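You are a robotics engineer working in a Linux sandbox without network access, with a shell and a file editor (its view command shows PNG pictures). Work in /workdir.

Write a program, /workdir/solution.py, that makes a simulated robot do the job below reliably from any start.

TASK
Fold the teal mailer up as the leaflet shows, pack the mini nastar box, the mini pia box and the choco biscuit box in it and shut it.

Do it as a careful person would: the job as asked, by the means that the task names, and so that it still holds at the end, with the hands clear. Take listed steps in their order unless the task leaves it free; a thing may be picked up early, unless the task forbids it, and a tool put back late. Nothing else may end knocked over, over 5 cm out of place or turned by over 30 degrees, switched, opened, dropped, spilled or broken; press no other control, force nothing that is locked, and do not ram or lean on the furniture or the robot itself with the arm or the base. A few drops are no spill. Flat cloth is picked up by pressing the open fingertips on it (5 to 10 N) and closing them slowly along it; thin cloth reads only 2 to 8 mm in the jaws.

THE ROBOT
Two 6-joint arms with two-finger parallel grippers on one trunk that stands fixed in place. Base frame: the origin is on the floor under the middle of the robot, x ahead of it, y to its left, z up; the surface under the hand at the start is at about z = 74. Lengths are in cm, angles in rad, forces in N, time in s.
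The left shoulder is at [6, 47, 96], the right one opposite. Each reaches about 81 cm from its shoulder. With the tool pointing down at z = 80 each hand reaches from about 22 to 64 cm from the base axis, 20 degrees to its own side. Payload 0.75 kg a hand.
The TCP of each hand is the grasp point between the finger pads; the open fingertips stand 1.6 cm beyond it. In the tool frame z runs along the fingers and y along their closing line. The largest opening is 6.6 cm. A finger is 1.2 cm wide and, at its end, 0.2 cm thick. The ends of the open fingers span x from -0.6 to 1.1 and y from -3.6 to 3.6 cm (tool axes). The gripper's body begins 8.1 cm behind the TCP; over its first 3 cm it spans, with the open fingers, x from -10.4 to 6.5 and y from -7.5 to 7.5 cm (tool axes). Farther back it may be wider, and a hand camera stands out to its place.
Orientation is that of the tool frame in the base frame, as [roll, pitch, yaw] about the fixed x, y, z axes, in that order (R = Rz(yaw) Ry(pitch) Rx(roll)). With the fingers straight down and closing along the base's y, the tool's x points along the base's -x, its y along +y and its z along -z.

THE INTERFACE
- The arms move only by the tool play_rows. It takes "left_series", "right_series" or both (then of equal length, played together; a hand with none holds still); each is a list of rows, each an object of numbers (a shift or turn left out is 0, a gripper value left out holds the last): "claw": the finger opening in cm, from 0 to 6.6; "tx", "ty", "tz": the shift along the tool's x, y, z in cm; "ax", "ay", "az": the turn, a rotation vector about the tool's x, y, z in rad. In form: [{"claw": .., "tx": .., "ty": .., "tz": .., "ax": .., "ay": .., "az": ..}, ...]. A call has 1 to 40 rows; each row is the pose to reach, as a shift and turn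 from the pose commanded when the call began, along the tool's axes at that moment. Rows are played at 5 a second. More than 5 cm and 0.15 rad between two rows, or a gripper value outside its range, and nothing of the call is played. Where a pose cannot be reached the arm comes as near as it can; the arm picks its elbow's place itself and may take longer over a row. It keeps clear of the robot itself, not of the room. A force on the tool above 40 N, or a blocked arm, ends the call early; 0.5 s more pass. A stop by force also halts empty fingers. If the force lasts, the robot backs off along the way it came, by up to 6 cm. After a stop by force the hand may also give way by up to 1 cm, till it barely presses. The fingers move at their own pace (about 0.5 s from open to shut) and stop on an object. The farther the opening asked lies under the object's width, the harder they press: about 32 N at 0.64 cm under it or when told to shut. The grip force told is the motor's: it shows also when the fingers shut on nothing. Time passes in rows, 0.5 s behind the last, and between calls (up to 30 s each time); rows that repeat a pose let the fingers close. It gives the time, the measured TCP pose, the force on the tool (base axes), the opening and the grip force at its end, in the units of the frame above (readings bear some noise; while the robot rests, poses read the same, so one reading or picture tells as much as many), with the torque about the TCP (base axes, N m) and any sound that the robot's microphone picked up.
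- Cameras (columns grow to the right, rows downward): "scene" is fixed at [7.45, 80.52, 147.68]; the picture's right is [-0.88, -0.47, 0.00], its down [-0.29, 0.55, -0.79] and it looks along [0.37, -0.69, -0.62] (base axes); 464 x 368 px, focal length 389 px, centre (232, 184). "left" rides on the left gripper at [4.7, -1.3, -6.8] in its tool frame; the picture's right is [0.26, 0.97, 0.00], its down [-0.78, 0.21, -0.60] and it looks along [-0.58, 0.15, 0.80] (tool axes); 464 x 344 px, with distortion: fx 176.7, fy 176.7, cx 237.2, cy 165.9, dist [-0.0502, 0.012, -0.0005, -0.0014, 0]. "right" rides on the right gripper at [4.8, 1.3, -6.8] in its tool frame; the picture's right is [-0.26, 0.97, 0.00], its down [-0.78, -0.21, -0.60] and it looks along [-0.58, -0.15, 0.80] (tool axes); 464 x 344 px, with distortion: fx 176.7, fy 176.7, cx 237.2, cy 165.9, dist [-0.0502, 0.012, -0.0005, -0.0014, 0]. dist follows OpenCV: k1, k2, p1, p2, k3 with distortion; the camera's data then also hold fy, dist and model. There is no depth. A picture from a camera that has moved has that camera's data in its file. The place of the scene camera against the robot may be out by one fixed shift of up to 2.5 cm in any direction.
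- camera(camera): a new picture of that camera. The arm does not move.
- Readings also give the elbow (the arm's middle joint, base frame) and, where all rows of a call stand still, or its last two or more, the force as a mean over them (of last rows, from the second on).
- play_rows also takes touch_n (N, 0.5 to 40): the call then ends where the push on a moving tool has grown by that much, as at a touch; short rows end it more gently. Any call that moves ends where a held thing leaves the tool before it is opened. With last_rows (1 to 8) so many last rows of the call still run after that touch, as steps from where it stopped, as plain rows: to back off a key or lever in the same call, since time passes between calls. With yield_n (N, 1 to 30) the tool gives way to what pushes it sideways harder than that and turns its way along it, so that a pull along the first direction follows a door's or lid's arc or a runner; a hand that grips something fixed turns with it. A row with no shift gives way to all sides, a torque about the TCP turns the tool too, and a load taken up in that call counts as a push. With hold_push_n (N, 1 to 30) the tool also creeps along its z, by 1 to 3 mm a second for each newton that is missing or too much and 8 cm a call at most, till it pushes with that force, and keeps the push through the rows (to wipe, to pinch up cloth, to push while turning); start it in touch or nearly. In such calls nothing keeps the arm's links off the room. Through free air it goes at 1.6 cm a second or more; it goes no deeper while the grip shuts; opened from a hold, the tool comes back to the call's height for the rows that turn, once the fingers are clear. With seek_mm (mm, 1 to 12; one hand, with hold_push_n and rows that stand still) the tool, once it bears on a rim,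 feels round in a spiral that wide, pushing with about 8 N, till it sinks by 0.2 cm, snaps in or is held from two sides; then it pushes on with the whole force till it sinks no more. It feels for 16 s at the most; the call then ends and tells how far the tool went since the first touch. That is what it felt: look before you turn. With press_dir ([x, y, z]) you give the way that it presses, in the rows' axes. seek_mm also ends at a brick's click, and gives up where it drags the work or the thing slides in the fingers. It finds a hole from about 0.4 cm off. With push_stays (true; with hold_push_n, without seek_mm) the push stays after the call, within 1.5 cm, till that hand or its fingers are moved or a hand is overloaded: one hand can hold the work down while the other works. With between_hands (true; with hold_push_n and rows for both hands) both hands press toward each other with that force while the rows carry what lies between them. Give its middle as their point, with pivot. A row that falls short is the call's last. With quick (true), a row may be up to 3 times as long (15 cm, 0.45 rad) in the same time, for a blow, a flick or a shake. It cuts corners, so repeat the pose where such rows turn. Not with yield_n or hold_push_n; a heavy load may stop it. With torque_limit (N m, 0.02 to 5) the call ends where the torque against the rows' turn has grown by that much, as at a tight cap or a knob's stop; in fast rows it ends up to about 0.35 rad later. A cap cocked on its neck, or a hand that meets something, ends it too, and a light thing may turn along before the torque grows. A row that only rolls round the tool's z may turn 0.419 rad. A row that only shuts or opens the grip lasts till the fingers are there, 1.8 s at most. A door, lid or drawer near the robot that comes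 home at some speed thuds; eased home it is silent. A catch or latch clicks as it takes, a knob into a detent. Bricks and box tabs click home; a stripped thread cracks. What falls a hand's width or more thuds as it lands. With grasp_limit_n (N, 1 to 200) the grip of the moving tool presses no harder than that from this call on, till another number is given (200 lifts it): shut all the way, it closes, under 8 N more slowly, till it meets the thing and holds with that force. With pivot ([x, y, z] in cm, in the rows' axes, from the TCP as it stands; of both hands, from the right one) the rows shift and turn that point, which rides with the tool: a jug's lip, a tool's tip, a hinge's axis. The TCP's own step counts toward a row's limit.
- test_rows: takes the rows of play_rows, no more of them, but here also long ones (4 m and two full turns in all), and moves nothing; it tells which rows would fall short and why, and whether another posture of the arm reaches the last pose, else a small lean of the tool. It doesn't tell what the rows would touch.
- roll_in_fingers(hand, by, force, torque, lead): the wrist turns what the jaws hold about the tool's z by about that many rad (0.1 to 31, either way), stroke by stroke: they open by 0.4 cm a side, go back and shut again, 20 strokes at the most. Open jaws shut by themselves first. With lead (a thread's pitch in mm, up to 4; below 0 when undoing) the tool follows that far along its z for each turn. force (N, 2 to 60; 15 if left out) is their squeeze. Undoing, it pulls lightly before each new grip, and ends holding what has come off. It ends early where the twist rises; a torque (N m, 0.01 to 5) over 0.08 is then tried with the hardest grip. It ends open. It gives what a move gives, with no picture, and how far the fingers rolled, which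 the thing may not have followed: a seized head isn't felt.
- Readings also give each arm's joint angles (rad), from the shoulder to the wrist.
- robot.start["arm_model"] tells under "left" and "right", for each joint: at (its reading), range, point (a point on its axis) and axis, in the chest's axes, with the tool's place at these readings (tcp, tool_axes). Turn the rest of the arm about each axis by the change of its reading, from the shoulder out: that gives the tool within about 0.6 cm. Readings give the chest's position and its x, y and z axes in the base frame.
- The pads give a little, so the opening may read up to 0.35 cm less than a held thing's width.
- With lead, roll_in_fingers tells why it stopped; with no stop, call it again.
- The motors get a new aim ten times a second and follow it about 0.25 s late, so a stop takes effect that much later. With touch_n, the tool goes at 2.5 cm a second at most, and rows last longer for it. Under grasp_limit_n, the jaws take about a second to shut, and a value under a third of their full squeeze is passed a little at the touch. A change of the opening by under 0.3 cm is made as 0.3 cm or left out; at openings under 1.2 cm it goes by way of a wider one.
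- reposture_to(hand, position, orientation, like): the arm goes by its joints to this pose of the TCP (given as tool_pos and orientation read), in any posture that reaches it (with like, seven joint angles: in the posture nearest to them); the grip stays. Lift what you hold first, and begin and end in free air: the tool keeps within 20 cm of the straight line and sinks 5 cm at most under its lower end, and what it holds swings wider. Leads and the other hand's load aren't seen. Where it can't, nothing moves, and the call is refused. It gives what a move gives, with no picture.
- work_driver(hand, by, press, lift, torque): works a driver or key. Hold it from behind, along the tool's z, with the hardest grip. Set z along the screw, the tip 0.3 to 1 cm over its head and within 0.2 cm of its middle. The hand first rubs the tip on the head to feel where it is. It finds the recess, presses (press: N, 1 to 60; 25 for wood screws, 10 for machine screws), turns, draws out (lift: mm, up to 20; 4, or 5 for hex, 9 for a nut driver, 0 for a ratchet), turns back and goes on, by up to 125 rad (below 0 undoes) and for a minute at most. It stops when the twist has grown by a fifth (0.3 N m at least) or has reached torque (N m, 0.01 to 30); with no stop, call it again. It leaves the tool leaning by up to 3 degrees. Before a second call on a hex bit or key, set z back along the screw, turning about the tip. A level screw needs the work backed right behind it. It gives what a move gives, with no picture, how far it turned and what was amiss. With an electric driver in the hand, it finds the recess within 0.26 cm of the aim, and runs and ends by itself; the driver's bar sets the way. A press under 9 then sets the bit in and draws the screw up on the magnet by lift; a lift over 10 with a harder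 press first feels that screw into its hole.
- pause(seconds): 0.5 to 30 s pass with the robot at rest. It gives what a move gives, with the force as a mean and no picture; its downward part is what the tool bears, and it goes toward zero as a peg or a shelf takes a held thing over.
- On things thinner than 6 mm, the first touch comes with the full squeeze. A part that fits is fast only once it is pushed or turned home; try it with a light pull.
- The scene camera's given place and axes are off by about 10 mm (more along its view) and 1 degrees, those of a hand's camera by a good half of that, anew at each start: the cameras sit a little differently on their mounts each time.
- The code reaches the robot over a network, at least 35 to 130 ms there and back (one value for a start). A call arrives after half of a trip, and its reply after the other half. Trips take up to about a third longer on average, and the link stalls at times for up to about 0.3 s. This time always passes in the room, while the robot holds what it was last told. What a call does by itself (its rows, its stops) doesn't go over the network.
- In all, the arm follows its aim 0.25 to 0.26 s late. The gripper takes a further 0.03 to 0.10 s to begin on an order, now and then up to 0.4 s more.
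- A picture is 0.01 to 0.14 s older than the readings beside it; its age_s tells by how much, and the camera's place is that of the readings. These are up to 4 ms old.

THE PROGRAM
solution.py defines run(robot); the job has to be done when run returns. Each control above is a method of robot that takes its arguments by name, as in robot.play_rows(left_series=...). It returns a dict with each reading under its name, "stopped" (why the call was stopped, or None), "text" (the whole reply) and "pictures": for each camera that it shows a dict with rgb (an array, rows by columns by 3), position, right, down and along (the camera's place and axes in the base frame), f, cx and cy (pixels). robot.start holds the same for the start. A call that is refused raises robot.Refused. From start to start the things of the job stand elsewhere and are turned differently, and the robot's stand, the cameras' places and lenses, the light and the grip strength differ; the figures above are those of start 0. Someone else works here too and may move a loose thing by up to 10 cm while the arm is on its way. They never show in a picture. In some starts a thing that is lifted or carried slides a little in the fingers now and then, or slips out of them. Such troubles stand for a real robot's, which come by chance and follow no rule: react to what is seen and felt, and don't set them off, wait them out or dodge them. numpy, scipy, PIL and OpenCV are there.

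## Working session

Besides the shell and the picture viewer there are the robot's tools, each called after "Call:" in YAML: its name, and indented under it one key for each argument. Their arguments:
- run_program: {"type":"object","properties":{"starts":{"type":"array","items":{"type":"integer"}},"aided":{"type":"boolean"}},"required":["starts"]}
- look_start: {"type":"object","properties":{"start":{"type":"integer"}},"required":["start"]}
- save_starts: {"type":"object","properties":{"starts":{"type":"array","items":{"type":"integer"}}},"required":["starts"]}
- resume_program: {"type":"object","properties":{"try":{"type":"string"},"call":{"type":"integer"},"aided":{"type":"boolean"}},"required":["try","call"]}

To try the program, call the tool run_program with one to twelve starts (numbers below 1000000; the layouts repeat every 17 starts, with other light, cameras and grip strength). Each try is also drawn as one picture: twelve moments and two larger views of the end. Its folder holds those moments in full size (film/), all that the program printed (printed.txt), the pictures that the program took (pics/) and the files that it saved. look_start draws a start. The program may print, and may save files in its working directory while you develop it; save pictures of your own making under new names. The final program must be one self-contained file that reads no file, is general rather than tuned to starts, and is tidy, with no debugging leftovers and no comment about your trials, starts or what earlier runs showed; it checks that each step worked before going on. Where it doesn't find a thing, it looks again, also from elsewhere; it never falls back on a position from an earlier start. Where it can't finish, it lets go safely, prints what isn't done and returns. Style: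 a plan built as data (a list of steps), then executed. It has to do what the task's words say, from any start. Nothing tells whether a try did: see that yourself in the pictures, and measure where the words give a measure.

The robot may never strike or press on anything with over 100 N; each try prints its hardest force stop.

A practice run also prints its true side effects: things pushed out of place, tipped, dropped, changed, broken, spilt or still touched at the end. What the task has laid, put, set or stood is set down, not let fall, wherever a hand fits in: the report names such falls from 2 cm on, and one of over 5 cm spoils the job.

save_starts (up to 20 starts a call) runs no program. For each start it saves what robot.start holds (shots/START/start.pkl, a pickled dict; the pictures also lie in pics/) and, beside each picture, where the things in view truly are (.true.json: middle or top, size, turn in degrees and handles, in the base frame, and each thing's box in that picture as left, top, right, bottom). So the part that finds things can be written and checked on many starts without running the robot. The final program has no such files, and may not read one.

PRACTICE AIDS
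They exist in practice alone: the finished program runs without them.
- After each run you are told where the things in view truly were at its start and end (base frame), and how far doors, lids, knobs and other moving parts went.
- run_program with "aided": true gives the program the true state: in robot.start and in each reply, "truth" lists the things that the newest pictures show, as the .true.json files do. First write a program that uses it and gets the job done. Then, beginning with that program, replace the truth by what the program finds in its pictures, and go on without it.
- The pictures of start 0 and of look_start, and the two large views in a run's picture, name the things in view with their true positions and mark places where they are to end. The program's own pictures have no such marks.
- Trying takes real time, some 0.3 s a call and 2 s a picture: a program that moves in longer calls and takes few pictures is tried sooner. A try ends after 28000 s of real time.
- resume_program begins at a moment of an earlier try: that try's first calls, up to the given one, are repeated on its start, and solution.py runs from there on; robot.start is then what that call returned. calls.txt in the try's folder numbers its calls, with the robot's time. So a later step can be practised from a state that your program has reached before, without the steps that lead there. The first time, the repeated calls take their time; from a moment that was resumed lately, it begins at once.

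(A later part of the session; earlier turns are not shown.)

```bash
cd /workdir; cat src/handle.py
```

```text
BLANK_PLACES = [(37.3, y, yaw) for y in (-1, -3, -5, -7, -9, -11) for yaw in (-90, -95)]
BOX_PLACES = [(37.3, -1, -90), (36.5, -2, -90), (35.7, -2.5, -90), (35, -3, -90), (35, -3, -85)]
ROOM = [mirrored([(31, -15), (31, 16)]), mirrored([(20, 16), (20, 31)])]     # the hands come low within this
ELBOW_ROOM = [mirrored([(44, 0), (44, 9), (36, 11), (30, 14), (12, 14.5)])]     # and the arms within this
FLAT_SPOTS = [(0, 0), (0, 25)] + mirrored([(20, 0), (13, 0), (6, -9), (6, 8.5), (10.6, 8.5), (10.5, 17), (5, 17)])
FINGERS = [rectangle(4, 9.6)]
GRIP_HEIGHT = 0.85
GOOD_GRIP, TOUCH = 8, 7.5      # N with which a good is held, and at which a sinking hand stops


class Handling:
    """The moves that shift the blank and carry the goods."""

    def choose_workplaces(self):
        """The handiest places clear of the leaflet: for the flat blank, and for the box once its long walls stand."""
        obstacles = grown(self.bench.fixtures & (MAP_X > 40), 1.5)

        def best(poses, outlines):
            return np.array(min(poses, key=lambda pose: (footprint(outlines, [pose]) & obstacles).sum()), float)

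        return best(BLANK_PLACES, BLANK), best(BOX_PLACES, ELBOW_ROOM)

    @property
    def workplace(self):
        return self.workplaces[int(min(self.box.angles['front'], self.box.angles['back']) > 70)]

    def route(self):
        """Poses through which the blank gets to the workplace, clear of the leaflet and of as many goods as may be."""
        start, obstacles, goods = self.box.pose, grown(self.bench.fixtures & (MAP_X > 40), 1.5), grown(self.bench.goods(), 1.5)
        way = self.workplace - start
        way[2] = wrap(way[2])

        def bent(dx, dy):
            return [start + f * way + np.sin(np.pi * f) * np.array([dx, dy, 0]) for f in np.linspace(0, 1, 11)]

        def cost(bend):
            swept = footprint(BLANK, bent(*bend))
            return 50 * (swept & obstacles).sum() + (swept & goods).sum() + 8 * np.hypot(*bend)

        return bent(*min(product((0, -3, 3), (0, -4, 4, -8, 8)), key=cost))

    def room(self):
        """The cells where no good may lie."""
        return footprint(ROOM, self.workplaces) | grown(footprint(BLANK, self.route()), 2)

    def in_the_way(self):
        room = self.room()
        return [name for name, place in self.bench.places.items()
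                if place is None or (footprint([rectangle(*GOODS[name])], [place]) & room).any()]

    def has_room(self):
        return not self.in_the_way()

    def lies_square(self, slack=1.0):
        return (np.abs(wrap(self.box.pose - self.workplace)) < slack * np.array([0.8, 1.1, 2.6])).all()

    def is_flat(self):
        return all(abs(angle) < 8 for angle in self.box.angles.values())

    def drag_spots(self, hand):
        """Where a hand may press on the mailer to slide it."""
        if self.is_flat():
            return [(u, v, CARD + 0.25) for u, v in FLAT_SPOTS]
        if self.is_locked(hand):
            return [(SIDE[hand] * 8.3, -1.2, WALL_H + 0.5)] if self.box.angles['lid'] < 5 else []
        return [(SIDE[hand] * 14.5, 0, CARD + 0.25)] if self.box.angles[hand + ' outer'] < 10 else []

    def drag(self):
        """Press on the mailer with both hands and slide it along its route, as far as they reach."""
        poses, flat = np.array(self.route()), self.is_flat()

        def on(hand, spot, pose):
            frame = Mailer(*Mailer(*pose).world(spot)[:2], MIDDLE.pose[2] if flat else pose[2], self.box.z)
            return frame.side_aim(hand, (0, 0, spot[2]), 0, 60, 90, 0, centred=True)

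        def options(hand):
            for spot in self.drag_spots(hand):
                aims = [on(hand, spot, pose) for pose in poses]
                within = [self.rig.arms[hand].can(aim.but(9 * UP), aim, margin=1 + self.extra) for aim in aims]
                yield spot, np.array([aim.p for aim in aims]), np.array(within)

        def merit(pair):
            (_, left, left_can), (_, right, right_can) = pair
            count = np.cumprod(left_can & right_can & (left[:, 1] - right[:, 1] > 13)).sum()
            return count, min(np.linalg.norm(left[0] - right[0]), 30) - 0.1 * (left[:, 0] + right[:, 0]).max()

        pair = max(product(*map(options, HANDS)), key=merit, default=None)
        count = merit(pair)[0] if pair else 0
        if count < 3:
            raise Trouble('the hands cannot slide the mailer')
        spots, before = {hand: option[0] for hand, option in zip(HANDS, pair)}, self.box.pose.copy()
        dev.log('   drag', spots, count, poses[count - 1])  #DEV
        for hand in HANDS:
            self.park(hand)
        self.inspect('right', shift=0.2)
        if np.abs(self.box.pose - before).max() > 2:
            return
        for hand in HANDS:
            self.press(hand, on(hand, spots[hand], poses[0]), 11)
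        length = max(np.linalg.norm(np.diff(path[:count], axis=0), axis=1).sum() for _, path, _ in pair)
        way = [lookup(dict(enumerate(poses)), k) for k in np.linspace(0, count - 1, int(length / 0.7) + 4)]
        aims = {hand: [on(hand, spots[hand], pose) for pose in way + way[-1:] * 2] for hand in HANDS}
        self.rig.together({hand: [b.but(push=4 * unit(b.p - a.p + 1e-6 * UP) * [1, 1, 0] - 11 * UP) for a, b in zip(course, course[1:])]
                           for hand, course in aims.items()})
        self.box.pose = np.array([*way[-1][:2], wrap(way[-1][2])])
        for hand in HANDS:
            self.leave(hand, up=8)
            self.park(hand)
        self.inspect('right', shift=1.5)

    def grip_at(self, place, height, lean, claw=0.0):
        """The aim that has a good at this place between the fingers, the tool leaning along the good."""
        return Mailer(*place, self.box.z).aim((0, 0, height), heading(0, 90 - lean), (0, 1, 0), claw, (1, 0, 0), centred=True)

    def hands_for(self, place):
        return HANDS if place[1] > self.workplace[1] else HANDS[::-1]

    def grips(self, hand, place):
        """The ways (turned place, lean) in which the hand can take a good there, the most upright first."""
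        for lean, turn in product((0, -6, 6, -12, 12, -24), (0, 180)):
            aim = self.grip_at(np.add(place, (0, 0, turn)), GRIP_HEIGHT, lean)
            if self.rig.arms[hand].can(aim.but(8 * UP), aim, margin=1.5 + self.extra):
                yield np.add(place, (0, 0, turn)), lean

    def is_handy(self, place):
        """Whether a good at this place can be taken with the tool upright."""
        return any(lean == 0 for _, lean in islice(self.grips(self.hands_for(place)[0], place), 1))

    def note_goods(self, names, views):
        """Bring the places of these goods up to date, as far as the views show them."""
        places = self.bench.places
        for name in names:
            found = self.bench.find(name, views, near=places[name])
            places[name] = places[name] if found is None else found

    def sight(self, name, hand):
        """Look at a good and its neighbours with a hand's camera. Returns how far from its expected place it lies."""
        view, places, before = self.picture(hand), self.bench.places, self.bench.places[name]
        self.belief.place(view)
        self.note_goods([other for other, place in places.items()
                         if other != name and place is not None and np.hypot(*(place - before)[:2]) < 25], [view])
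        place = places[name] = self.bench.find(name, [view], near=before)
        dev.good(self, name, place)  #DEV
        dev.log('   places', *places.values())  #DEV
        if dev.DRY: place = self.bench.places[name] = before  #DEV
        return np.full(3, np.inf) if place is None else wrap(place - before, 180)

    def locate(self, name):
        """Look at a good from above; if it is not there, look for it all over the table. Returns the hand above it."""
        for _ in range(3):
            place = self.bench.places[name]
            if place is not None:
                hand = self.hands_for(place)[0]
                aims = [self.grip_at(place, GRIP_HEIGHT, lean, OPEN).but(11 * UP) for place, lean in islice(self.grips(hand, place), 1)]
                self.rig.swing(hand, aims[0] if aims and self.rig.arms[hand].can(aims[0]) else self.overlook(hand, place))
                if np.hypot(*self.sight(name, hand)[:2]) < 2:
                    return hand
            if self.bench.places[name] is None:
                views = self.tour(MIDDLE, SURVEY[:2] + SURVEY[-1:])
                for view in views:
                    self.belief.place(view)
                self.bench.places[name] = self.bench.find(name, views)
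        raise Trouble(f'the {name} was not found')

    def fingertips_on(self, hand, place, height, claw):
        """An aim for pressing on a spot, the fingers side by side as the robot sees them, leaning as need be."""
        for lean, turn in product((0, 12, 24, 36), (0, 180)):
            toward = unit([*(self.rig.arms[hand].points[1][:2] - place[:2]), 0])
            if place[0] < 30:
                toward = np.array([1.0, 0, 0])
            aim = Mailer(0, 0, 0, self.box.z).aim((*place[:2], height), UP * cosd(lean) + toward * sind(lean),
                                                  np.cross(toward, UP), claw, toward * cosd(turn), centred=True)
            if self.rig.arms[hand].can(aim.but(6 * UP), aim, margin=1.5 + self.extra):
                return aim
        raise Trouble(f'the {hand} hand cannot reach {place[:2].round()}')

    def overlook(self, hand, place):
        return self.fingertips_on(hand, place, GOOD_HEIGHT + 8, OPEN)

    def is_free(self, name, hand, place):
        """Whether the fingers can get round a good at that place."""
        others = self.bench.goods(but=name) | footprint(BLANK[:1] if self.locked else BLANK, [self.box.pose]) * bool(self.locked)
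        return not (footprint(FINGERS, [place]) & others).any() and any(self.grips(hand, place))

    def slide(self, hand, name):
        """Press on a good that cannot be taken where it lies, and slide it to where it can."""
        place, outline = self.bench.places[name], [rectangle(*GOODS[name])]
        obstacles = self.bench.goods(but=name) | footprint(BLANK[:1] if self.locked else BLANK, [self.box.pose])
        obstacles = grown(obstacles, 0.7) | self.bench.fixtures & (MAP_X > 40)
        shifts = [length * heading(azimuth, 0) for length in (3, 5, 8, 12) for azimuth in range(0, 360, 30)]
        shifts.sort(key=lambda d: (footprint(outline, [place + d * f for f in (0.5, 1)]) & obstacles).sum() // 4)
        shift = next((d for d in shifts if all(self.is_free(name, hand, place + d * f) for f in (0.7, 1))), None)
        if shift is None:
            raise Trouble(f'the {name} cannot be taken')
        aim = self.fingertips_on(hand, place, GOOD_HEIGHT, 3)
        self.reach(hand, aim.but(0.6 * UP), up=6)
        self.rig.lower(hand, 1.2, TOUCH - 1.5)
        self.rig.go(hand, self.rig.arms[hand].aim.but(shift, push=3 * unit(shift) - 6 * UP), step=0.8)
        self.leave(hand, up=6)
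        self.bench.places[name] = place + shift

    def take(self, hand, name, aim):
        """Check from close above that the good lies at the aim, and grip it lightly."""
        rig, arm = self.rig, self.rig.arms[hand]
        self.reach(hand, aim.but(2.5 * UP, claw=OPEN), up=5)
        rig.trim(hand)
        error = self.sight(name, hand)
        if (np.abs(error) > (1.3, 1.3, 12)).any():
            raise Trouble(f'the {name} has been moved')
        rig.go(hand, arm.aim.but([*error[:2], -0.5]), step=0.6)
        if rig.lower(hand, 1.7, TOUCH + self.extra):
            raise Trouble(f'a finger met something beside the {name}')
        rig.go(hand, arm.aim.but(-0.3 * UP))
        rig.grip(hand, 0, limit=GOOD_GRIP, rest=6)
        dev.log('   width', arm.width)  #DEV
        if dev.DRY: arm.width = GOODS[name][1]  #DEV
        if abs(arm.width - GOODS[name][1] + 0.2) > 0.5:
            raise Trouble(f'the fingers have missed the {name}')

    def carry(self, name, course, most_lean):
        """Take a good and set it down at the end of the course, a list of (place, height of the fingertips).

        course is a function of the hand that gives such lists, the best first."""
        hand = self.locate(name)
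        for _ in range(3):
            if not self.is_free(name, hand, self.bench.places[name]):
                self.slide(hand, name)
                hand = self.locate(name)
        rig, arm, places = self.rig, self.rig.arms[hand], self.bench.places
        grips = [(place, lean) for place, lean in self.grips(hand, places[name]) if abs(lean) <= most_lean]
        for stations, (place, lean), turn in ((c, g, t) for c in course(hand) for g in grips for t in (0, 180)):
            first = self.grip_at(place, GRIP_HEIGHT, lean)
            aims = [self.grip_at(np.add(station, (0, 0, turn)), height, lean) for station, height in stations]
            if abs(wrap(stations[0][0][2] + turn - place[2])) < 135 and arm.can(first.but(3 * UP), *aims, margin=1.5):
                break
        else:
            raise Trouble(f'there is no way to carry the {name}')
        dev.log('   carry', hand, place, lean, stations[-1], turn)  #DEV
        self.take(hand, name, first)
        width, descent, rig.loaded = arm.width, aims[-1].p - aims[-2].p, True
        try:
            rig.go(hand, first.but(3 * UP), *aims[:-1], step=2)
            rig.trim(hand)
            goal = arm.aim.but(descent)
            if rig.lower(hand, -descent[2] - 0.8, TOUCH + self.extra):
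                raise Trouble(f'the {name} met something on its way down')
            rig.go(hand, goal, step=0.3, rest=2)
        except Slipped:
            places[name] = np.array([*arm.aim.p[:2], place[2]])
            raise
        except Trouble:
            high = max(aim.p[2] for aim in aims) * UP
            rig.go(hand, *[aim.but(high - aim.p * UP, claw=0) for aim in (arm.aim, first)], first)
            raise
        finally:
            rig.loaded = False
        rig.grip(hand, width + 0.6, limit=GOOD_GRIP)
        places[name] = stations[-1][0]
        self.leave(hand, up=max(0, self.box.z + 10.3 - arm.aim.p[2]))
        rig.grip(hand, OPEN, rest=0)
        return hand

    def put_aside(self, name):
        """Carry a good to the nearest free place from which it is easily taken."""
        def course(hand):
            here, spots = self.bench.places[name], []
            taken = np.float32(self.room() | self.bench.fixtures | self.bench.unseen | grown(self.bench.goods(but=name), 2))
            near = np.hypot(*(np.array([MAP_X, MAP_Y]).T - self.rig.arms[hand].points[1][:2]).T) < 56
            for yaw in range(0, 180, 30):
                covered = cv2.filter2D(taken, -1, stencil([rectangle(*np.add(GOODS[name], 2.4))], yaw, 8))
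                free = (covered < 0.5) & near & (MAP_X % 2 == 0) & (MAP_Y % 2 == 0) & (MAP_X > 27)
                spots += [np.array([x, y, yaw]) for x, y in zip(MAP_X[free], MAP_Y[free])]
            spots.sort(key=lambda spot: np.hypot(*(spot - here)[:2]) + abs(wrap(spot[2] - here[2], 180)) / 30)
            return ([(spot, GRIP_HEIGHT + 3), (spot, GRIP_HEIGHT + 0.1)] for spot in spots[:60] if self.is_handy(spot))

        self.retire(OTHER[self.hands_for(self.bench.places[name])[0]])
        hand = self.carry(name, course, 24)
        self.locate(name)
        self.retire(hand)

    def clear_away(self):
        """Put aside the goods that are in the way, the farthest first."""
        for name in GOODS:
            if self.bench.places[name] is None:
                self.retire(self.locate(name))
        for name in sorted(self.in_the_way(), key=lambda name: -self.bench.places[name][0]):
            self.put_aside(name)

    def pack(self, name):
        """Lay a good in the box, on those that are in it."""
        box, level = self.box, CARD + GOOD_HEIGHT * len(self.packed)

        def course(hand):
            return [[(np.array([*box.world((SIDE[hand] * u, 0, 0))[:2], box.pose[2]]), height) for u, height in
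                     ((23, 4), (17, 10.3), (0, 10.3), (0, max(2.45, level + GRIP_HEIGHT + 0.2)))]]

        if self.extra and self.look_inside('right', name, level):
            return
        if self.bench.places[name] is not None and not self.is_handy(self.bench.places[name]):
            self.put_aside(name)
            for hand in HANDS:
                self.park(hand)
        self.look_inside(self.carry(name, course, 12), name, level)

    def look_inside(self, hand, name, level):
        """Look into the box from above, and note the good as packed if it lies there."""
        box = self.box
        self.rig.swing(hand, box.side_aim(hand, (SIDE[hand] * 2.5, -1, 12), 0, 78, 90, OPEN, centred=True))
        view = self.picture(hand)
        self.belief.doubt(0.7, 2)
        self.belief.absorb(view)
        place = self.bench.find(name, [view], level, near=box.pose, radius=4)
        dev.good(self, name, place)  #DEV
        if dev.DRY: place = box.pose  #DEV
        if place is not None and (np.abs(box.local([*place[:2], 0])[:2]) < (5, 3.5)).all():
            self.packed.append(name)
            self.bench.places[name] = None
        self.park(hand)
        self.inspect(hand)
        return name in self.packed

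    def is_packed(self, name):
        return name in self.packed
```

```bash
cd /workdir; cat src/plan.py src/job.py
```

```text
# The plan. Poses are (fingertips in the mailer's frame for the right hand, azimuth, elevation, roll).
MIDDLE = Mailer(36, 0, -90)
PARK = ((21, -3, 15), 0, 38, 0)
SURVEY = [((30, 8, 22), 0, 88, 150), ((8, 6, 14), 0, 85, 150), ((10, 2, 10), 0, 45, 90), ((16, -2, 9), 10, 30, 0),
          ((14, 2, 12), 5, 50, -45), ((6, -2, 16), 0, 88, 0), ((22, 6, 22), 0, 88, 0), ((36, -4, 22), 0, 90, 0)]
CLOSE_SURVEY = [((14, 0, 9), 0, 25, -30), ((10, -3, 9), 0, 82, 0), ((10, 0, 9), 0, 80, 150), ((12, 0, 8), 0, 40, 90), PARK]
TRIES = 8

# hand: the one that works; move: a method and its values; goal: ranges of fold angles, or a method that tells;
# hold: how the other hand holds the mailer meanwhile.
Step = namedtuple('Step', 'hand move goal hold', defaults=(None, None))
BY_FRONT, BY_SIDE, ON_SIDE = ('pinch_front',), ('pinch_side',), ('hold_side',)
BY_END = ('hold', -14.5, 0.8, 0, 28, 53)
DRAG = Step(None, ('drag',), ('lies_square',))
BRING_BACK = Step(None, ('drag',), ('lies_square', 2))
MAKE_ROOM = Step(None, ('clear_away',), ('has_room',))
PRY_FRONT = Step('right', ('pry', 'front', (2.2, -12.2), (0, -1), (1, 0), 1, {'front': 88}, 3.8), {'front': (35, 110)},
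                 ('hold', 0.5, 2.5, 14, 25, 47, 90, OPEN, (0, -5)))


def tab(hand, kind, least, hold):
    return f'fold the {hand} {kind} in', [Step(hand, ('crease_tab', kind, 158), {f'{hand} {kind}': (least, 125)}, hold)]


def side_wall(hand):
    s, outer, top, inner = SIDE[hand], hand + ' outer', hand + ' top', hand + ' inner'
    return f'roll the {hand} side wall over the ears', [
        Step(hand, ('pry', inner, (s * END_U, -2), (s, 0), (0, -1), 1, {top: 14, inner: 46}, 2.2), ('end_is_up', hand), BY_FRONT),
        Step(hand, ('raise_side',), {outer: (38, 100)}, BY_FRONT),
        Step(hand, ('roll_side',), ('is_locked', hand), BY_FRONT)]


PLAN = [
    ('find the things', [Step(None, ('survey',))]),
    ('make room', [MAKE_ROOM]),
    ('lay the blank square and measure it', [DRAG, Step(None, ('calibrate',))]),
    ('keep the room free', [MAKE_ROOM]),
    ('raise the front wall', [PRY_FRONT]),
    ('stand the back wall up', [
        Step('right', ('pry', 'right back ear', (12.86, 8.6), (1, 0), (0, -1), 1, {'right back ear': 48}, 2.5),
             [{'right back ear': (15, 70)}, {'back': (15, 110)}], ('hold', -3, 8.3, 5, 25, 52, 90, OPEN, (5, 0))),
        Step('right', ('raise_back', 84), {'back': (34, 110), 'right back ear': (-70, 11)},
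             ('hold', -4.5, -1.7, 0, 22, 80, 180, 0)),
        Step('right', ('crease_back', 156, -68), {'back': (82, 110)}, BY_END)]),
    ('stand the front wall up', [PRY_FRONT, Step('right', ('swing_front', 151), {'front': (82, 110)}, BY_END)]),
    ('bring the box within easy reach', [BRING_BACK]),
    *[tab(hand, kind, 86, BY_FRONT) for hand in HANDS[::-1] for kind in ('back ear', 'front ear')],
    *[side_wall(hand) for hand in HANDS],
    *[(f'pack the {name}', [BRING_BACK, Step(None, ('pack', name), ('is_packed', name))]) for name in GOODS],
    ('fold the tuck flap', [Step('right', ('crease_flap', 140), {'flap': (70, 110)}, BY_SIDE)]),
    *[tab(hand, 'wing', 92, BY_SIDE) for hand in HANDS[::-1]],
    ('shut the lid', [
        Step('right', ('crease_flap', 140), {'flap': (70, 110), 'lid': (-60, 38)}, ON_SIDE),
        Step('right', ('tip_lid', 58), {'flap': (70, 110), 'lid': (12, 38)}, ON_SIDE),
        Step('right', ('tuck',), [{'flap': (85, 140), 'lid': (62, 100)}, {'flap': (98, 140), 'lid': (46, 100)}]),
        Step('right', ('press_lid',), {'lid': (87, 100)})]),
]


class Job(Folding, Handling):
    """Carries the plan out."""

    def __init__(self, robot):
        dev.JOB = self  #DEV
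        self.robot, self.rig = robot, Rig(robot)
        self.box = self.belief = self.bench = self.workplaces = self.holding = None
        self.locked, self.packed, self.extra = set(), [], 0
        self.outcome, self.otherwise = {}, []       # fold angles that a move should leave, and that it may leave

    # Looking

    def picture(self, camera):
        reply = self.robot.camera(camera=camera)
        dev.seen(camera, reply)  #DEV
        hand = camera if camera in HANDS else None
        return View(reply['pictures'][camera], hand, self.rig.arms.get(hand))

    def tour(self, frame, poses):
        """Pictures of both hands from these poses, and one of the scene camera."""
        views = []
        for hand in HANDS:
            for (u, v, w), *grip in poses:
                aim = frame.side_aim(hand, (SIDE[hand] * u, v, w), *grip, OPEN, centred=True)
                if self.rig.arms[hand].can(aim):
                    self.rig.swing(hand, aim)
                    views.append(self.picture(hand))
                else: dev.log('   skipped', hand, u, v, w)  #DEV
        return views + [self.picture('scene')]

    def survey(self):
        """Find the blank, the goods and the free table, and calibrate arms and cameras on the blank."""
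        views = [self.picture(camera) for camera in ('scene', *HANDS)]
        for hand in HANDS:
            self.retire(hand)
        views += self.tour(MIDDLE, SURVEY)
        evidence = np.mean([view.top_down(view.card, TABLE) for view in views if view.p[2] > TABLE + 20], axis=0)
        self.box = Mailer(*best_place(evidence, BLANK, range(-180, 180, 4), 32)[1:])
        self.belief = Belief(self.rig.arms, self.box)
        used = [self.belief.absorb(view) for view in views]
        dev.report(self, used)  #DEV
        if sum(used) < len(views) / 2:
            raise Trouble('the flat mailer was not found')
        for view in views:
            self.belief.place(view)
        self.bench = Bench(views, self.box)
        self.workplaces = self.choose_workplaces()
        dev.log('   workplace', *self.workplaces, self.bench.places)  #DEV

    def calibrate(self):
        """Look at the blank once more where it is to be folded, and feel its height with both hands."""
        before, views = self.box.pose.copy(), self.tour(self.box, CLOSE_SURVEY)
        used = [self.belief.absorb(view) for view in views]
        dev.report(self, used)  #DEV
        self.note_goods(GOODS, views)
        for hand in HANDS:
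            self.hold(hand, SIDE[hand] * 11, 0, 0, 9, 89, 0, 3)
            self.belief.touch(hand, CARD)
            self.leave(hand)
            self.park(hand)
        self.inspect('right')
        if np.hypot(*(self.box.pose - before)[:2]) > 2:
            raise Trouble('the blank has been moved')

    def outlooks(self, hand):
        """Pictures for finding the mailer: from where the hands are, then from above with both hands free."""
        yield from map(self.picture, (hand, 'scene', OTHER[hand]))
        self.recover()
        for hand in HANDS:
            self.retire(hand)
            yield self.picture(hand)
        yield self.picture('scene')
        for hand in HANDS:
            self.park(hand)
            yield self.picture(hand)

    def inspect(self, hand, earlier=None, shift=0.7):
        """See where the mailer lies now, and the angles of the folds that have been worked on since earlier."""
        box, belief = self.box, self.belief
        if dev.DRY: return self.note_locks()  #DEV
        moved = [name for name in HINGED if earlier and box.angles[name] != earlier[name] and name not in self.locked]
        belief.doubt(shift, 3 * shift)
        for name in HINGED:
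            raised = any(abs(box.angles[hinge]) > 4 for hinge in lineage(name))
            belief.loosen(name, 1 if name in self.locked else 3 if raised or name in moved else 0.3)
        views = []
        for view in self.outlooks(hand):
            views.append(view)
            if belief.absorb(view, moved, 0.6) or belief.search(view, moved) or belief.absorb(view, moved):
                break
            dev.log('   no fit', view.hand, belief.debug)  #DEV
        else:
            raise Trouble('the mailer was not found again')
        if moved:
            view = views[0] if len(views) <= 3 else views[-1]
            belief.place(view)
            belief.scan(view, moved, [earlier, *self.otherwise])
            belief.absorb(view)
        self.note_locks()
        dev.report(self)  #DEV

    def note_locks(self):
        """A side wall that stays rolled has locked with its ears; both of them hold the long walls upright."""
        angles = self.box.angles
        for side in HANDS:
            if angles[side + ' outer'] > 78 and angles[side + ' top'] + angles[side + ' inner'] > 158:
                self.locked |= {f'{side} {part}' for part in ('outer', 'top', 'inner', 'front ear', 'back ear')}
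        if all(map(self.is_locked, HANDS)):
            self.locked |= {'front', 'back'}
        angles.update(dict.fromkeys(self.locked, 90))

    # Working

    def park(self, hand):
        """Bring a hand beside the mailer, from where its camera sees all of it."""
        (u, v, w), *grip = PARK
        frame = self.box if self.bench and (self.lies_square(5) or not self.is_flat()) else MIDDLE
        aim = frame.side_aim(hand, (SIDE[hand] * u, v, w), *grip, OPEN, centred=True)
        if self.rig.arms[hand].can(aim):
            self.rig.swing(hand, aim)
        else:
            self.retire(hand)

    def retire(self, hand):
        (u, v, w), *grip = SURVEY[-1]
        self.rig.swing(hand, MIDDLE.side_aim(hand, (SIDE[hand] * u, v, w), *grip, OPEN, centred=True))

    def change_hold(self, wanted):
        """Have the named hand hold the mailer in the named way, or neither."""
        if wanted == self.holding:
            return
        if self.holding:
            hand, self.holding = self.holding[0], None
            self.let_go(hand)
            self.park(hand)
            self.inspect(hand)
        if wanted:
            self.holding = hand, way, *values = wanted
            before = self.box.pose.copy()
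            getattr(self, way)(hand, *values)
            self.inspect(OTHER[hand])
            if not self.holding or np.hypot(*(self.box.pose - before)[:2]) > 2.5:
                raise Trouble('the mailer has got away from the holding hand')

    def recover(self):
        """After a move that broke off: let go, draw both hands back and park them."""
        holder, self.holding = self.holding and self.holding[0], None
        for hand in sorted(HANDS, key=lambda hand: hand == holder):
            arm = self.rig.arms[hand]
            for move in (lambda: self.rig.go(hand, arm.aim.but(claw=max(arm.width + 1, 3), push=(0, 0, 0)), grasp_limit_n=200),
                         lambda: self.leave(hand, back=6, up=1),
                         lambda: self.leave(hand, up=max(0, TABLE + 14 - arm.aim.p[2])),
                         lambda: self.park(hand)):
                try:
                    move()
                except Trouble as trouble:
                    print(f'While drawing back, {trouble}.')

    def reached(self, goal):
        if isinstance(goal, list):
            return any(map(self.reached, goal))
        if isinstance(goal, dict):
            return all(low <= self.box.angles[name] <= high for name, (low, high) in goal.items())
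        return getattr(self, goal[0])(*goal[1:])

    def attempt(self, step):
        """Make the step's move and look at what has come of it. Returns whether the move ran through."""
        move, *values = step.move
        dev.log('-', step.hand, *step.move, self.extra or '')  #DEV
        self.outcome, self.otherwise, earlier, ran = {}, [], None, True
        try:
            self.change_hold(step.hold and (OTHER[step.hand], *step.hold))
            if step.hand is None:
                getattr(self, move)(*values)
                return True
            earlier = dict(self.box.angles)
            getattr(self, move)(step.hand, *values)
            self.park(step.hand)
        except Trouble as trouble:
            print(f'In the move {move}, {trouble}.')
            dev.log('   RECOVER', trouble)  #DEV
            if isinstance(trouble, Cramped) and step.hand:
                self.workplace[0] += 0.8
            self.recover()
            ran = False
        if self.bench:
            self.box.angles.update(self.outcome)
            self.inspect(step.hand or 'right', earlier, 0.7 if ran else 1.5)
        return ran

    def work_through(self, steps):
        """Go on from the last step whose goal is reached, until that is the last of them."""
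        tries, ran = Counter(), {}
        while True:
            done = [i for i, step in enumerate(steps) if (self.reached(step.goal) if step.goal else ran.get(i))]
            index = max(done, default=-1) + 1
            if index == len(steps):
                return
            if tries[index] == TRIES:
                raise Trouble(f'it did not work in {TRIES} tries')
            self.extra = min(tries[index], 3)
            if steps[index].hand and not self.lies_square(3 - 0.6 * self.extra) and all(map(self.drag_spots, HANDS)):
                self.attempt(DRAG)
            tries[index] += 1
            ran[index] = self.attempt(steps[index])


def run(robot):
    job = Job(robot)
    for index, (task, steps) in enumerate(PLAN):
        if dev.skip(job, task): continue  #DEV
        try:
            job.work_through(steps)
        except Trouble as trouble:
            print(f'Could not {task}: {trouble}. Not done:', '; '.join(task for task, _ in PLAN[index:]))
            dev.log('TROUBLE', trouble)  #DEV
            job.recover()
            break
        except Exception: dev.save(); raise  #DEV
    else:
        print('The mailer is folded, packed and shut.')
    dev.finish(job)  #DEV
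```

```bash
cd /workdir; cat dev/dev.py; cat dev/lg.sh dev/e2.sh dev/ret.sh dev/cn.sh dev/clicks.py dev/ed.py
```

```text
"""dev hooks: logging, truth, clearance, checkpoints"""
import pickle,sys,os,numpy as np,cv2
sys.path.insert(0,'/workdir/dev'); import shape
from scipy.spatial import cKDTree
np.set_printoptions(precision=2,suppress=True,linewidth=200)
DEC=0; M=None; JOB=None; DRY=False; LOGF=None; TRUTH={}; REC=[]; SNAP=[]; QUIET=False; IGNORE=()
LEAF=None; STEP=''
def leafgap(C,L):
    x,y,a=L; u=np.array([np.cos(np.radians(a)),np.sin(np.radians(a))]); v=np.array([-u[1],u[0]]); P=C[:,:2]-[x,y]; U,V,Z=P@u,P@v+9.65,C[:,2]-74
    d=np.c_[np.abs(U)-21,(.505*Z-V)*.893,Z-26.5]; return np.where((d>0).any(1),np.linalg.norm(np.maximum(d,0),axis=1),d.max(1)).min()
def log(*a):
    global LOGF,STEP
    if a[0]=='-': STEP=' '.join(map(str,a[1:4]))
    if LOGF is None: LOGF=open('log.txt','w')
    print(*a,file=LOGF,flush=True)
def start(robot):
    TRUTH.update({t['name']:t for t in robot.start.get('truth',[])})
    if 'arm_model' in robot.start: pickle.dump(robot.start,open('start.pkl','wb')); return robot.start
    r=dict(robot.pause(seconds=.5)); r['arm_model']=pickle.load(open('/workdir/shots/5/start.pkl','rb'))['arm_model']; return r
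def before(rig):
    if DRY: rig.robot.dry(rig)
def loc(p): return JOB.box.local(p) if getattr(JOB,'box',None) else p
def moved(rig,h):
    a=rig.arms[h]; r=rig.reply; R=JOB.box.R if getattr(JOB,'box',None) else np.eye(3)
    f=lambda v:' '.join('%.1f'%x for x in v)
    if not QUIET or r['stopped']: log(f"{r['clock']:.0f} {h[0]} [{f(loc(a.aim.p))}] e",' '.join('%.2f'%x for x in (a.tip(a.q)[0]-a.aim.p)@R),'F',' '.join('%.0f'%x for x in np.array(r.get(h+'_mean force',r[h+'_force']))@R),'w',a.width,'STOP '+str(r['stopped'])[:90] if r['stopped'] else '')
    extra=[l[:260] for l in r['text'].split('\n') if l.strip() and not l.startswith(('left_','right_','chest','clock','left joints','right joints','stops so'))]
    if extra: log('   ',extra)
def panel_points(box):
    out={}
    for n,(_,_,_,o) in M.PANELS.items():
        if n not in _PP:
            o=np.array(o,np.float32); lo,hi=o.min(0),o.max(0)
            G=np.stack(np.meshgrid(np.arange(lo[0],hi[0]+.01,.4),np.arange(lo[1],hi[1]+.01,.4)),-1).reshape(-1,2)
            G=G[[cv2.pointPolygonTest(o,(float(x),float(y)),False)>=0 for x,y in G]]; _PP[n]=np.c_[G,np.full(len(G),.15)]
        out[n]=box.world(M.folded(n,_PP[n],box.angles))
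    return out
_PP={}; CLOUD=[]
NF=2*len(shape.FING)
def check(rig,h,track):
    if not DRY and not os.environ.get('CHECK'): return
    o=rig.arms[M.OTHER[h]]; CO=shape.armcloud(o,o.q_aim,o.aim.claw); a=rig.arms[h]; box=getattr(JOB,'box',None); worst={}
    PP=panel_points(box) if box else {}
    for k in sorted({*range(0,len(track),2),len(track)-1}):
        q,aim=track[k]; C=shape.armcloud(a,q,aim.claw); ang=getattr(aim,'angles',None)
        if box and getattr(JOB,'bench',None): CLOUD.append((STEP,h,sys._getframe(3).f_code.co_name,box.local(C[::2])))
        if ang: 
            keep=dict(box.angles); box.angles.update(ang); PP=panel_points(box); box.angles=keep
        g={'hands':shape.gap(CO,C)-1,'stand':shape.standgap(C)-.5,'table':C[NF:,2].min()-74,'j5':q[4]*3,'j3':q[2]*2,'j6':(3.05-abs(q[5]))*20}
        if LEAF is not None: g['leaf']=leafgap(C,LEAF)-1.5
        T=cKDTree(C[NF:]); Fi=cKDTree(C[:NF][np.tile(shape.FING[:,2]<-3,2)]); TO=cKDTree(CO[np.r_[np.tile(shape.FING[:,2]<-2,2),np.ones(len(CO)-NF,bool)]])
        for n,P in PP.items():
            g['body-'+n]=T.query(P,distance_upper_bound=3)[0].min(); g['fing-'+n]=Fi.query(P,distance_upper_bound=3)[0].min()+.6
            if ang: g['other-'+n]=TO.query(P,distance_upper_bound=3)[0].min()+(.4 if n!='front' else 1)
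        for n,v in g.items():
            if v<worst.get(n,(float(os.environ.get('TH',.55)),))[0]: worst[n]=(v,k)
    if worst: log('   CLOSE',h[0],loc(track[-1][1].p).round(1),len(track),' '.join(f'{n}:{v:.1f}@{k}' for n,(v,k) in worst.items()))
def snap(tag=''):
    if not DRY or not os.environ.get('SNAP'): return
    b=JOB.box; items=[(M.folded(n,np.c_[np.array(o),np.full(len(o),.15)],b.angles),(0,150,150),True) for n,(_,_,_,o) in M.PANELS.items()]
    for h,c in (('left',(200,0,0)),('right',(0,0,200))):
        a=JOB.rig.arms[h]; items.append((b.local(shape.armcloud(a,a.q_aim,a.aim.claw)),c,False))
    cv2.imwrite(f'/tmp/dry/{tag}.png',shape.views(items)[...,::-1])
NAMES={'front':'front wall','back':'back wall','lid':'lid','flap':'tuck flap'}
for _h in ('left','right'):
    NAMES.update({f'{_h} {a}':f'{_h} {b}' for a,b in (('front ear','front ear'),('back ear','back ear'),('wing','lid wing'),('outer','outer wall'),('top','wall top'),('inner','inner wall'))})
def true_angles(tr): return {n:tr['teal mailer '+t]['now'] for n,t in NAMES.items() if 'teal mailer '+t in tr}
def true_pose(tr):
    if 'teal mailer' not in tr: return None
    t=tr['teal mailer']; p=np.array([*t['centre'][:2],t['yaw']],float); A=[np.array([0,0.])];B=[p[:2]]; ang=true_angles(TRUTH)
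    for n,v in NAMES.items():
        if 'teal mailer '+v in tr and (n.endswith('outer') or n in('front','back') or (n.endswith(('top','inner')) and abs(ang.get(n.split()[0]+' outer',9))<1)): A.append(M.PANELS[n][1]);B.append(tr['teal mailer '+v]['pivot'][:2])
    A=np.array(A)@[1,1j];B=np.array(B)@[1,1j]; a=A-A.mean(); z=(B-B.mean())@a.conj()+150*np.exp(1j*np.radians(p[2])); z/=abs(z); c=B.mean()-z*A.mean()
    return np.array([c.real,c.imag,np.degrees(np.angle(z))])
def short(n): return ''.join(w[0] for w in n.split()) if ' ' in n else n
def seen(cam,reply,tag='',show=False):
    global LAST
    LAST=tr={t['name']:t for t in reply.get('truth',[])}; TRUTH.update(tr); rig=JOB.rig
    REC.append(dict(cam=cam,pic=reply['pictures'][cam],q={h:a.q for h,a in rig.arms.items()},w={h:a.width for h,a in rig.arms.items()},truth=tr,tag=tag or sys._getframe(2).f_code.co_name,before=(JOB.belief.state,JOB.belief.P.copy()) if getattr(JOB,'belief',None) else None,earlier=sys._getframe(2).f_locals.get('earlier'),locked=set(getattr(JOB,'locked',())),clock=rig.reply['clock'],box=(JOB.box.pose.copy(),dict(JOB.box.angles)) if getattr(JOB,'box',None) else None))
    if tr and show:
        t=tr.get('teal mailer')
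        log('  peek',cam[0],tag,' '.join(f'{short(n)}={v:.{DEC}f}' for n,v in sorted(true_angles(tr).items()) if abs(v)>.9),true_pose(tr).round(1) if t else '','tilt %d'%t['tilt'] if t and t['tilt'] else '')
    return tr
def peek(cam,tag):
    snap(f'{JOB.rig.reply["clock"]:04.0f}_{tag}')
    if PEEK and not DRY: seen(cam,JOB.robot.camera(camera=cam),tag,True)
def report(job,used=None):
    if DRY: return
    if used is not None: log('   used',''.join('01'[bool(u)] for u in used),job.box.pose,round(job.box.z,2))
    REC[-1]['after']=(job.belief.state,job.belief.P.copy())
    if not LAST: return
    ta=true_angles(LAST); p=true_pose(LAST); g=job.belief.debug; bad={n:v for n,v in ta.items() if abs(v-job.box.angles[n])>3.5 and n not in job.locked}
    log('  see %.2f'%g.get('share',0),g.get('n'),' '.join(f'{short(n)}={v:.0f}' for n,v in job.box.angles.items() if abs(v)>2.5 and n not in job.locked),job.box.pose.round(1),'' if p is None else (job.box.pose-p).round(1),*[f'!{short(n)}={v:.0f}' for n,v in bad.items()])
    if FIX: job.box.angles.update({n:v for n,v in bad.items() if abs(v-job.box.angles[n])>6})
def good(job,name,place):
    t=LAST.get(name); log('   good',name[:9],place,'fill %.2f'%getattr(job.bench,'fill',0),*([t['centre'],t['yaw'],t['tilt']] if t else []))
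PRY=False; RESUME=UNTIL=None; STOP=False; PEEK=False; FIX=False; LAST={}
def skip(job,task):
    global RESUME,STOP
    if STOP: return True
    if RESUME:
        if task!=RESUME[1]: return True
        restore(RESUME[0],RESUME[2] if len(RESUME)>2 else task); RESUME=None
        if DRY: job.robot.dry(job.rig)
    checkpoint(task); STOP=task==UNTIL
def finish(job): checkpoint('end'); save()
def checkpoint(name):
    st={k:v for k,v in JOB.__dict__.items() if k not in('rig','robot')}
    class Pk(pickle.Pickler):
        def reducer_override(s,o): return (_cls,(o.__name__,)) if isinstance(o,type) and getattr(M,o.__name__,None) is o and o.__name__ in('Arm','Aim','Mailer','Belief','Bench') else NotImplemented
    with open(f'cp_{name.replace(" ","_")}.pkl','wb') as f: Pk(f).dump((st,JOB.rig.arms,TRUTH))
    log('==',name,'at',JOB.rig.reply['clock'])
def _cls(n): return getattr(M,n)
def restore(run,name):
    st,JOB.rig.arms,T=pickle.load(open(f'/workdir/runs/{run}/cp_{name.replace(" ","_")}.pkl','rb')); JOB.__dict__.update(st); TRUTH.update(T)
def save(): pickle.dump(REC,open('rec.pkl','wb'))

def dry_lock(job):
    for side in ('left','right'):
        if job.box.angles[side+' outer']>78 and job.box.angles[side+' top']+job.box.angles[side+' inner']>158:
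            parts={f'{side} {part}': 90 for part in ('outer','top','inner','front ear','back ear')}; job.box.angles.update(parts); job.locked|=set(parts)
#!/bin/bash
# lg.sh run start t0 t1 : all lines between two clocks
d=$(ls -d /workdir/runs/${1}_start${2}); awk -v a=$3 -v b=${4:-99999} '/^[0-9]+ [lr] /{t=$1} t>=a&&t<=b' $d/log.txt | sed 's/  */ /g; s/\[ /[/g' | cut -c1-${5:-200}
#!/bin/bash
# e2.sh run start from lines drop-regex
/workdir/dev/ev.sh $1 $2 "$3" ${4:-60} 400 | sed -E "s/ (${5:-[lr][fb]e|[lr][ito]})=-?[0-9]+//g; s/ peek / /" | cut -c1-${6:-130}
#!/bin/bash
# ret.sh run : retries and troubles
for d in /workdir/runs/${1}_start*; do echo "#${d##*start}" $(grep -E '^- .* [1-7]$' $d/log.txt | grep -v -E "^- .*\} [0-9.]+ *$" | awk '{k=substr($2,1,1)"."$3($3=="pry"||$3=="crease_tab"||$3=="pack"?"-"$4"-"$5:""); sub(/-\(.*/,"",k); c[k]++} END{for(k in c) printf "%s:%d ",k,c[k]}') "nofit:$(grep -c 'no fit' $d/log.txt)" "drags:$(grep -c '^   drag' $d/log.txt)"; grep -E 'RECOVER|REFUSED|STOP|out of reach' $d/log.txt | grep -v -E '^[0-9]+ [lr] \[-?[78]\.[0-9] -0.4|stopped in row.*\]$' | sed 's/  */ /g' | cut -c1-210 | awk '!s[$0]++' | head -${2:-3}; done
#!/bin/bash
# call numbers of the checkpoints of a run
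d=$(ls -d /workdir/runs/* | grep "/${1:-}" | tail -1)
python3 - "$d" <<'P'
import sys,re
d=sys.argv[1]; calls=[]
for l in open(d+'/calls.txt'):
    m=re.match(r'\s*(\d+)\D+?([\d.]+) s',l)
    if m: calls.append((int(m[1]),float(m[2]),l))
out=[]
for l in open(d+'/log.txt'):
    if l.startswith('=='):
        n,t=l[3:].rsplit(' at ',1); c=[k for k,s,_ in calls if abs(s-float(t))<.11]
        if c:
            k=c[0]
            while any(a==k+1 and 'camera' in b for a,_,b in calls): k+=1
            out.append(f'{n}:{k}')
print(d.split('/')[-1],' | '.join(out))
P
import glob,re,sys
for r in sys.argv[1].split():
  for d in sorted(glob.glob(f'/workdir/runs/{r}_start*')):
    out=[]; cur=None
    for l in open(d+'/log.txt'):
        if l.startswith('- '):
            cur=[l[2],0,[]] if 'roll_side' in l else None
            if cur: out.append(cur)
        elif cur and re.match(r'\d+ '+cur[0]+' ',l): cur[1]+=1; last=l
        elif cur and 'click' in l: cur[2].append(f"{cur[1]}({last.split()[-3]}N)")
    print(d[-11:],*[c[0]+':'+','.join(c[2]) for c in out],end=' | ')
def _p(f): return f if '.' in f else f'/workdir/src/{f}.py'
def sub(f,a,b,c=1):
    f=_p(f); s=open(f).read(); assert a in s,(f,a); open(f,'w').write(s.replace(a,b) if c==0 else s.replace(a,b,c))
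def between(f,a,b,new):
    f=_p(f); s=open(f).read(); i=s.index(a); j=s.index(b,i) if b else len(s); open(f,'w').write(s[:i]+new+s[j:])
```

```bash
cd /workdir; ls runs/061_start75; cut -c1-200 runs/061_start75/printed.txt | head -40; grep -v '^ *[0-9.]* *\(left\|right\) ' runs/061_start75/log.txt 2>/dev/null | cut -c1-220 | head -80
```

```text
calls.txt
cp_end.pkl
cp_find_the_things.pkl
cp_make_room.pkl
film
film.png
log.txt
pics
printed.txt
rec.pkl
solution.py
start.pkl
In the move clear_away, a hand came too near the robot.
In the move clear_away, a hand came too near the robot.
In the move clear_away, a finger met something beside the mini pia box.
In the move clear_away, a finger met something beside the mini pia box.
In the move clear_away, a finger met something beside the mini pia box.
In the move clear_away, a finger met something beside the mini pia box.
In the move clear_away, a finger met something beside the mini pia box.
In the move clear_away, a finger met something beside the mini pia box.
Could not make room: it did not work in 8 tries. Not done: make room; lay the blank square and measure it; keep the room free; raise the front wall; stand the back wall up; stand the front wall up; br
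== find the things at 0.0
- None survey 
3 l [32.0 36.0 96.0] e 0.06 -0.09 -0.02 F 6 -3 1 w 6.6 
4 r [32.0 -36.0 96.0] e 0.19 -0.09 0.06 F 6 2 1 w 6.6 
9 l [44.0 30.0 96.0] e -0.40 0.05 -0.30 F -7 4 -2 w 6.6 
18 l [42.0 8.0 88.0] e 1.68 5.19 2.13 F -8 7 -1 w 6.6 
21 l [42.0 8.0 88.0] e 0.12 -0.13 0.09 F -8 8 -0 w 6.6 
29 l [38.0 10.0 84.0] e -1.59 -2.81 1.02 F 8 -6 -4 w 6.6 
36 l [38.0 10.0 84.0] e -0.29 -0.19 -0.05 F 6 -4 -4 w 6.6 
40 l [34.0 16.0 83.0] e -0.21 -0.18 0.10 F 1 -1 3 w 6.6 
42 l [38.0 14.0 86.0] e 0.14 0.16 0.03 F 0 0 -4 w 6.6 
47 l [34.0 6.0 90.0] e 0.20 0.01 0.13 F -6 9 -0 w 6.6 
48 l [42.0 22.0 96.0] e 0.14 0.15 0.01 F 8 -5 1 w 6.6 
50 l [32.0 36.0 96.0] e 0.03 -0.14 0.15 F 4 -4 1 w 6.6 
55 r [44.0 -30.0 96.0] e -0.39 0.11 -0.26 F -6 -4 -1 w 6.6 
64 r [42.0 -8.0 88.0] e 1.95 -5.37 1.84 F -8 -7 -1 w 6.6 
67 r [42.0 -8.0 88.0] e 0.20 -0.06 -0.27 F -8 -8 -0 w 6.6 
75 r [38.0 -10.0 84.0] e -1.34 2.56 0.79 F 8 7 -3 w 6.6 
82 r [38.0 -10.0 84.0] e 0.10 -0.13 -0.06 F 8 4 -4 w 6.6 
86 r [34.0 -16.0 83.0] e 0.22 0.02 0.16 F 2 2 3 w 6.6 
88 r [38.0 -14.0 86.0] e -0.02 -0.12 -0.23 F -0 -0 -4 w 6.6 
92 r [34.0 -6.0 90.0] e -0.27 -0.10 -0.42 F -5 -9 -1 w 6.6 
94 r [42.0 -22.0 96.0] e 0.09 0.05 0.02 F 8 6 -0 w 6.6 
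96 r [32.0 -36.0 96.0] e 0.07 0.04 0.40 F 6 3 1 w 6.6 
   used 11111111111111111111 [  34.54   -7.65 -125.51] 73.77
  see 0.97 353  [  34.5   -7.6 -125.5] [-0.3  0.  -0.3]
   workplace [ 37.3  -7.  -95. ] [ 37.3  -1.  -90. ] {'mini nastar box': array([ 35.93,  24.74, 137.19]), 'mini pia box': array([ 22.83, -38.66,  89.86]), 'choco biscuit box': array([ 30.16, -43.7 ,  94.07])}
== make room at 96.2
- None clear_away 
100 r [24.6 14.4 22.2] e 0.07 -0.08 0.16 F -4 4 1 w 6.6 
103 l [-27.2 -17.7 11.8] e 0.26 0.03 -0.06 F -0 -6 1 w 6.6 
   good mini nast [ 35.97  24.74 137.41] fill 0.99 [36.2, 24.7, 74.8] -43.0 0
   places [ 35.97  24.74 137.41] [ 22.83 -38.66  89.86] [ 30.16 -43.7   94.07]
   carry left [ 35.97  24.74 137.41] 0 (array([36., 34.,  0.]), 0.95) 180
104 l [-27.2 -17.7 8.3] e 0.33 0.06 -0.00 F 1 1 3 w 6.6 
106 l [-27.2 -17.7 3.3] e 0.19 -0.00 -0.01 F -1 1 2 w 6.6 
107 l [-27.3 -17.7 3.4] e -0.23 0.03 -0.07 F 1 3 2 w 6.6 
108 l [-27.0 -17.7 3.4] e -0.35 -0.03 -0.12 F -1 3 -1 w 6.6 
109 l [-26.9 -17.6 3.5] e -0.36 -0.30 -0.17 F -2 -4 0 w 6.6 
   good mini nast [ 35.82  24.79 136.52] fill 0.86 [36.2, 24.7, 74.8] -43.0 0
   places [ 35.82  24.79 136.52] [ 22.83 -38.66  89.86] [ 30.16 -43.7   94.07]
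110 l [-26.8 -17.8 3.0] e -0.29 0.12 0.11 F -2 1 2 w 6.6 
111 l [-26.8 -17.8 2.7] e -0.29 0.14 0.01 F -1 1 4 w 6.6 
112 l [-26.8 -17.8 2.5] e -0.29 0.11 -0.01 F -1 1 2 w 6.6 
113 l [-26.8 -17.8 2.2] e -0.29 0.18 0.12 F -1 1 3 w 6.6 
114 l [-26.8 -17.8 2.0] e -0.29 0.15 0.10 F -0 1 3 w 6.6 
115 l [-26.8 -17.8 1.7] e -0.26 0.16 0.08 F -2 0 3 w 6.6 
116 l [-26.8 -17.8 1.5] e -0.19 -0.09 -0.13 F -1 -2 2 w 6.6 
117 l [-26.8 -17.8 1.3] e -0.19 -0.16 -0.14 F -1 -2 2 w 6.6 
118 l [-26.8 -17.8 1.0] e -0.19 -0.11 -0.03 F -0 -2 3 w 6.6 
121 l [-26.8 -17.8 1.0] e -0.16 -0.15 -0.11 F -1 -2 2 w 4.73 
   width 4.73
123 l [-34.8 -23.0 3.8] e 0.01 0.09 -0.12 F -2 6 -4 w 4.73 
124 l [-34.8 -23.0 3.6] e 0.11 0.07 -0.12 F 1 0 2 w 4.73 
125 l [-34.8 -23.0 3.4] e 0.06 -0.00 -0.18 F 1 1 2 w 4.73 
126 l [-34.8 -23.0 3.1] e 0.05 0.01 -0.11 F 1 2 2 w 4.73 
127 l [-34.8 -23.0 2.9] e 0.05 0.01 -0.10 F -0 2 2 w 4.73 
128 l [-34.8 -23.0 2.7] e 0.06 -0.06 -0.10 F 1 -0 2 w 4.73 
129 l [-34.8 -23.0 2.5] e 0.07 0.02 -0.06 F 0 1 2 w 4.73 
130 l [-34.8 -23.0 2.2] e 0.07 -0.01 -0.06 F -0 1 3 w 4.73 
131 l [-34.8 -23.0 2.0] e 0.07 -0.01 -0.03 F 0 1 2 w 4.73 
132 l [-34.8 -23.0 1.8] e 0.10 -0.04 -0.09 F 2 1 2 w 4.73 
133 l [-34.8 -23.0 1.0] e 0.09 -0.02 -0.08 F 0 0 4 w 4.73 
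136 l [-34.8 -23.0 1.0] e 0.10 0.07 -0.02 F -0 2 -0 w 5.3 
138 l [-34.8 -23.0 10.3] e -0.14 0.01 0.06 F 1 -1 -4 w 5.3 
139 l [-34.8 -23.0 10.3] e -0.11 0.03 0.16 F 1 1 -4 w 6.6 
144 l [-34.8 -23.0 11.8] e -0.28 -0.21 -0.03 F -1 5 -2 w 6.6 
   good mini nast [36.31 34.01  0.57] fill 1.00 [36.4, 33.9, 74.8] 0.0 0
   places [36.31 34.01  0.57] [ 22.83 -38.66  89.86] [ 30.16 -43.7   94.07]
151 l [-34.1 -27.4 22.2] e -0.19 -0.15 0.15 F 1 -0 -5 w 6.6 
151 l [-34.1 -27.4 22.2] e -0.16 -0.10 0.15 F -0 -0 -2 w 6.6 
158 r [32.0 8.5 9.6] e -0.26 0.06 0.11 F -5 2 -1 w 6.6 
   good mini pia  [ 22.87 -38.7   87.62] fill 0.92 [23.2, -38.7, 74.8] 88.0 0
   places [36.31 34.01  0.57] [ 22.87 -38.7   87.62] [ 23.11 -38.96  87.58]
159 r [32.1 8.5 8.2] e 0.10 -0.09 -0.09 F -1 -1 3 w 2.99 
160 r [32.1 8.5 2.2] e 0.02 0.07 3.57 F -2 -1 5 w 2.99 
    ["right hand out of reach, approached as far as the arm can: row 2 (row 2: the arm would meet the robot's body; short by 0.6 cm and 0.0 rad)"]
   RECOVER a hand came too near the robot
161 l [-34.1 -27.4 22.2] e -0.12 -0.09 0.15 F 0 -2 -3 w 6.6 
163 l [-34.1 -27.4 29.2] e -0.15 -0.15 -0.09 F 1 -1 -3 w 6.6 
```

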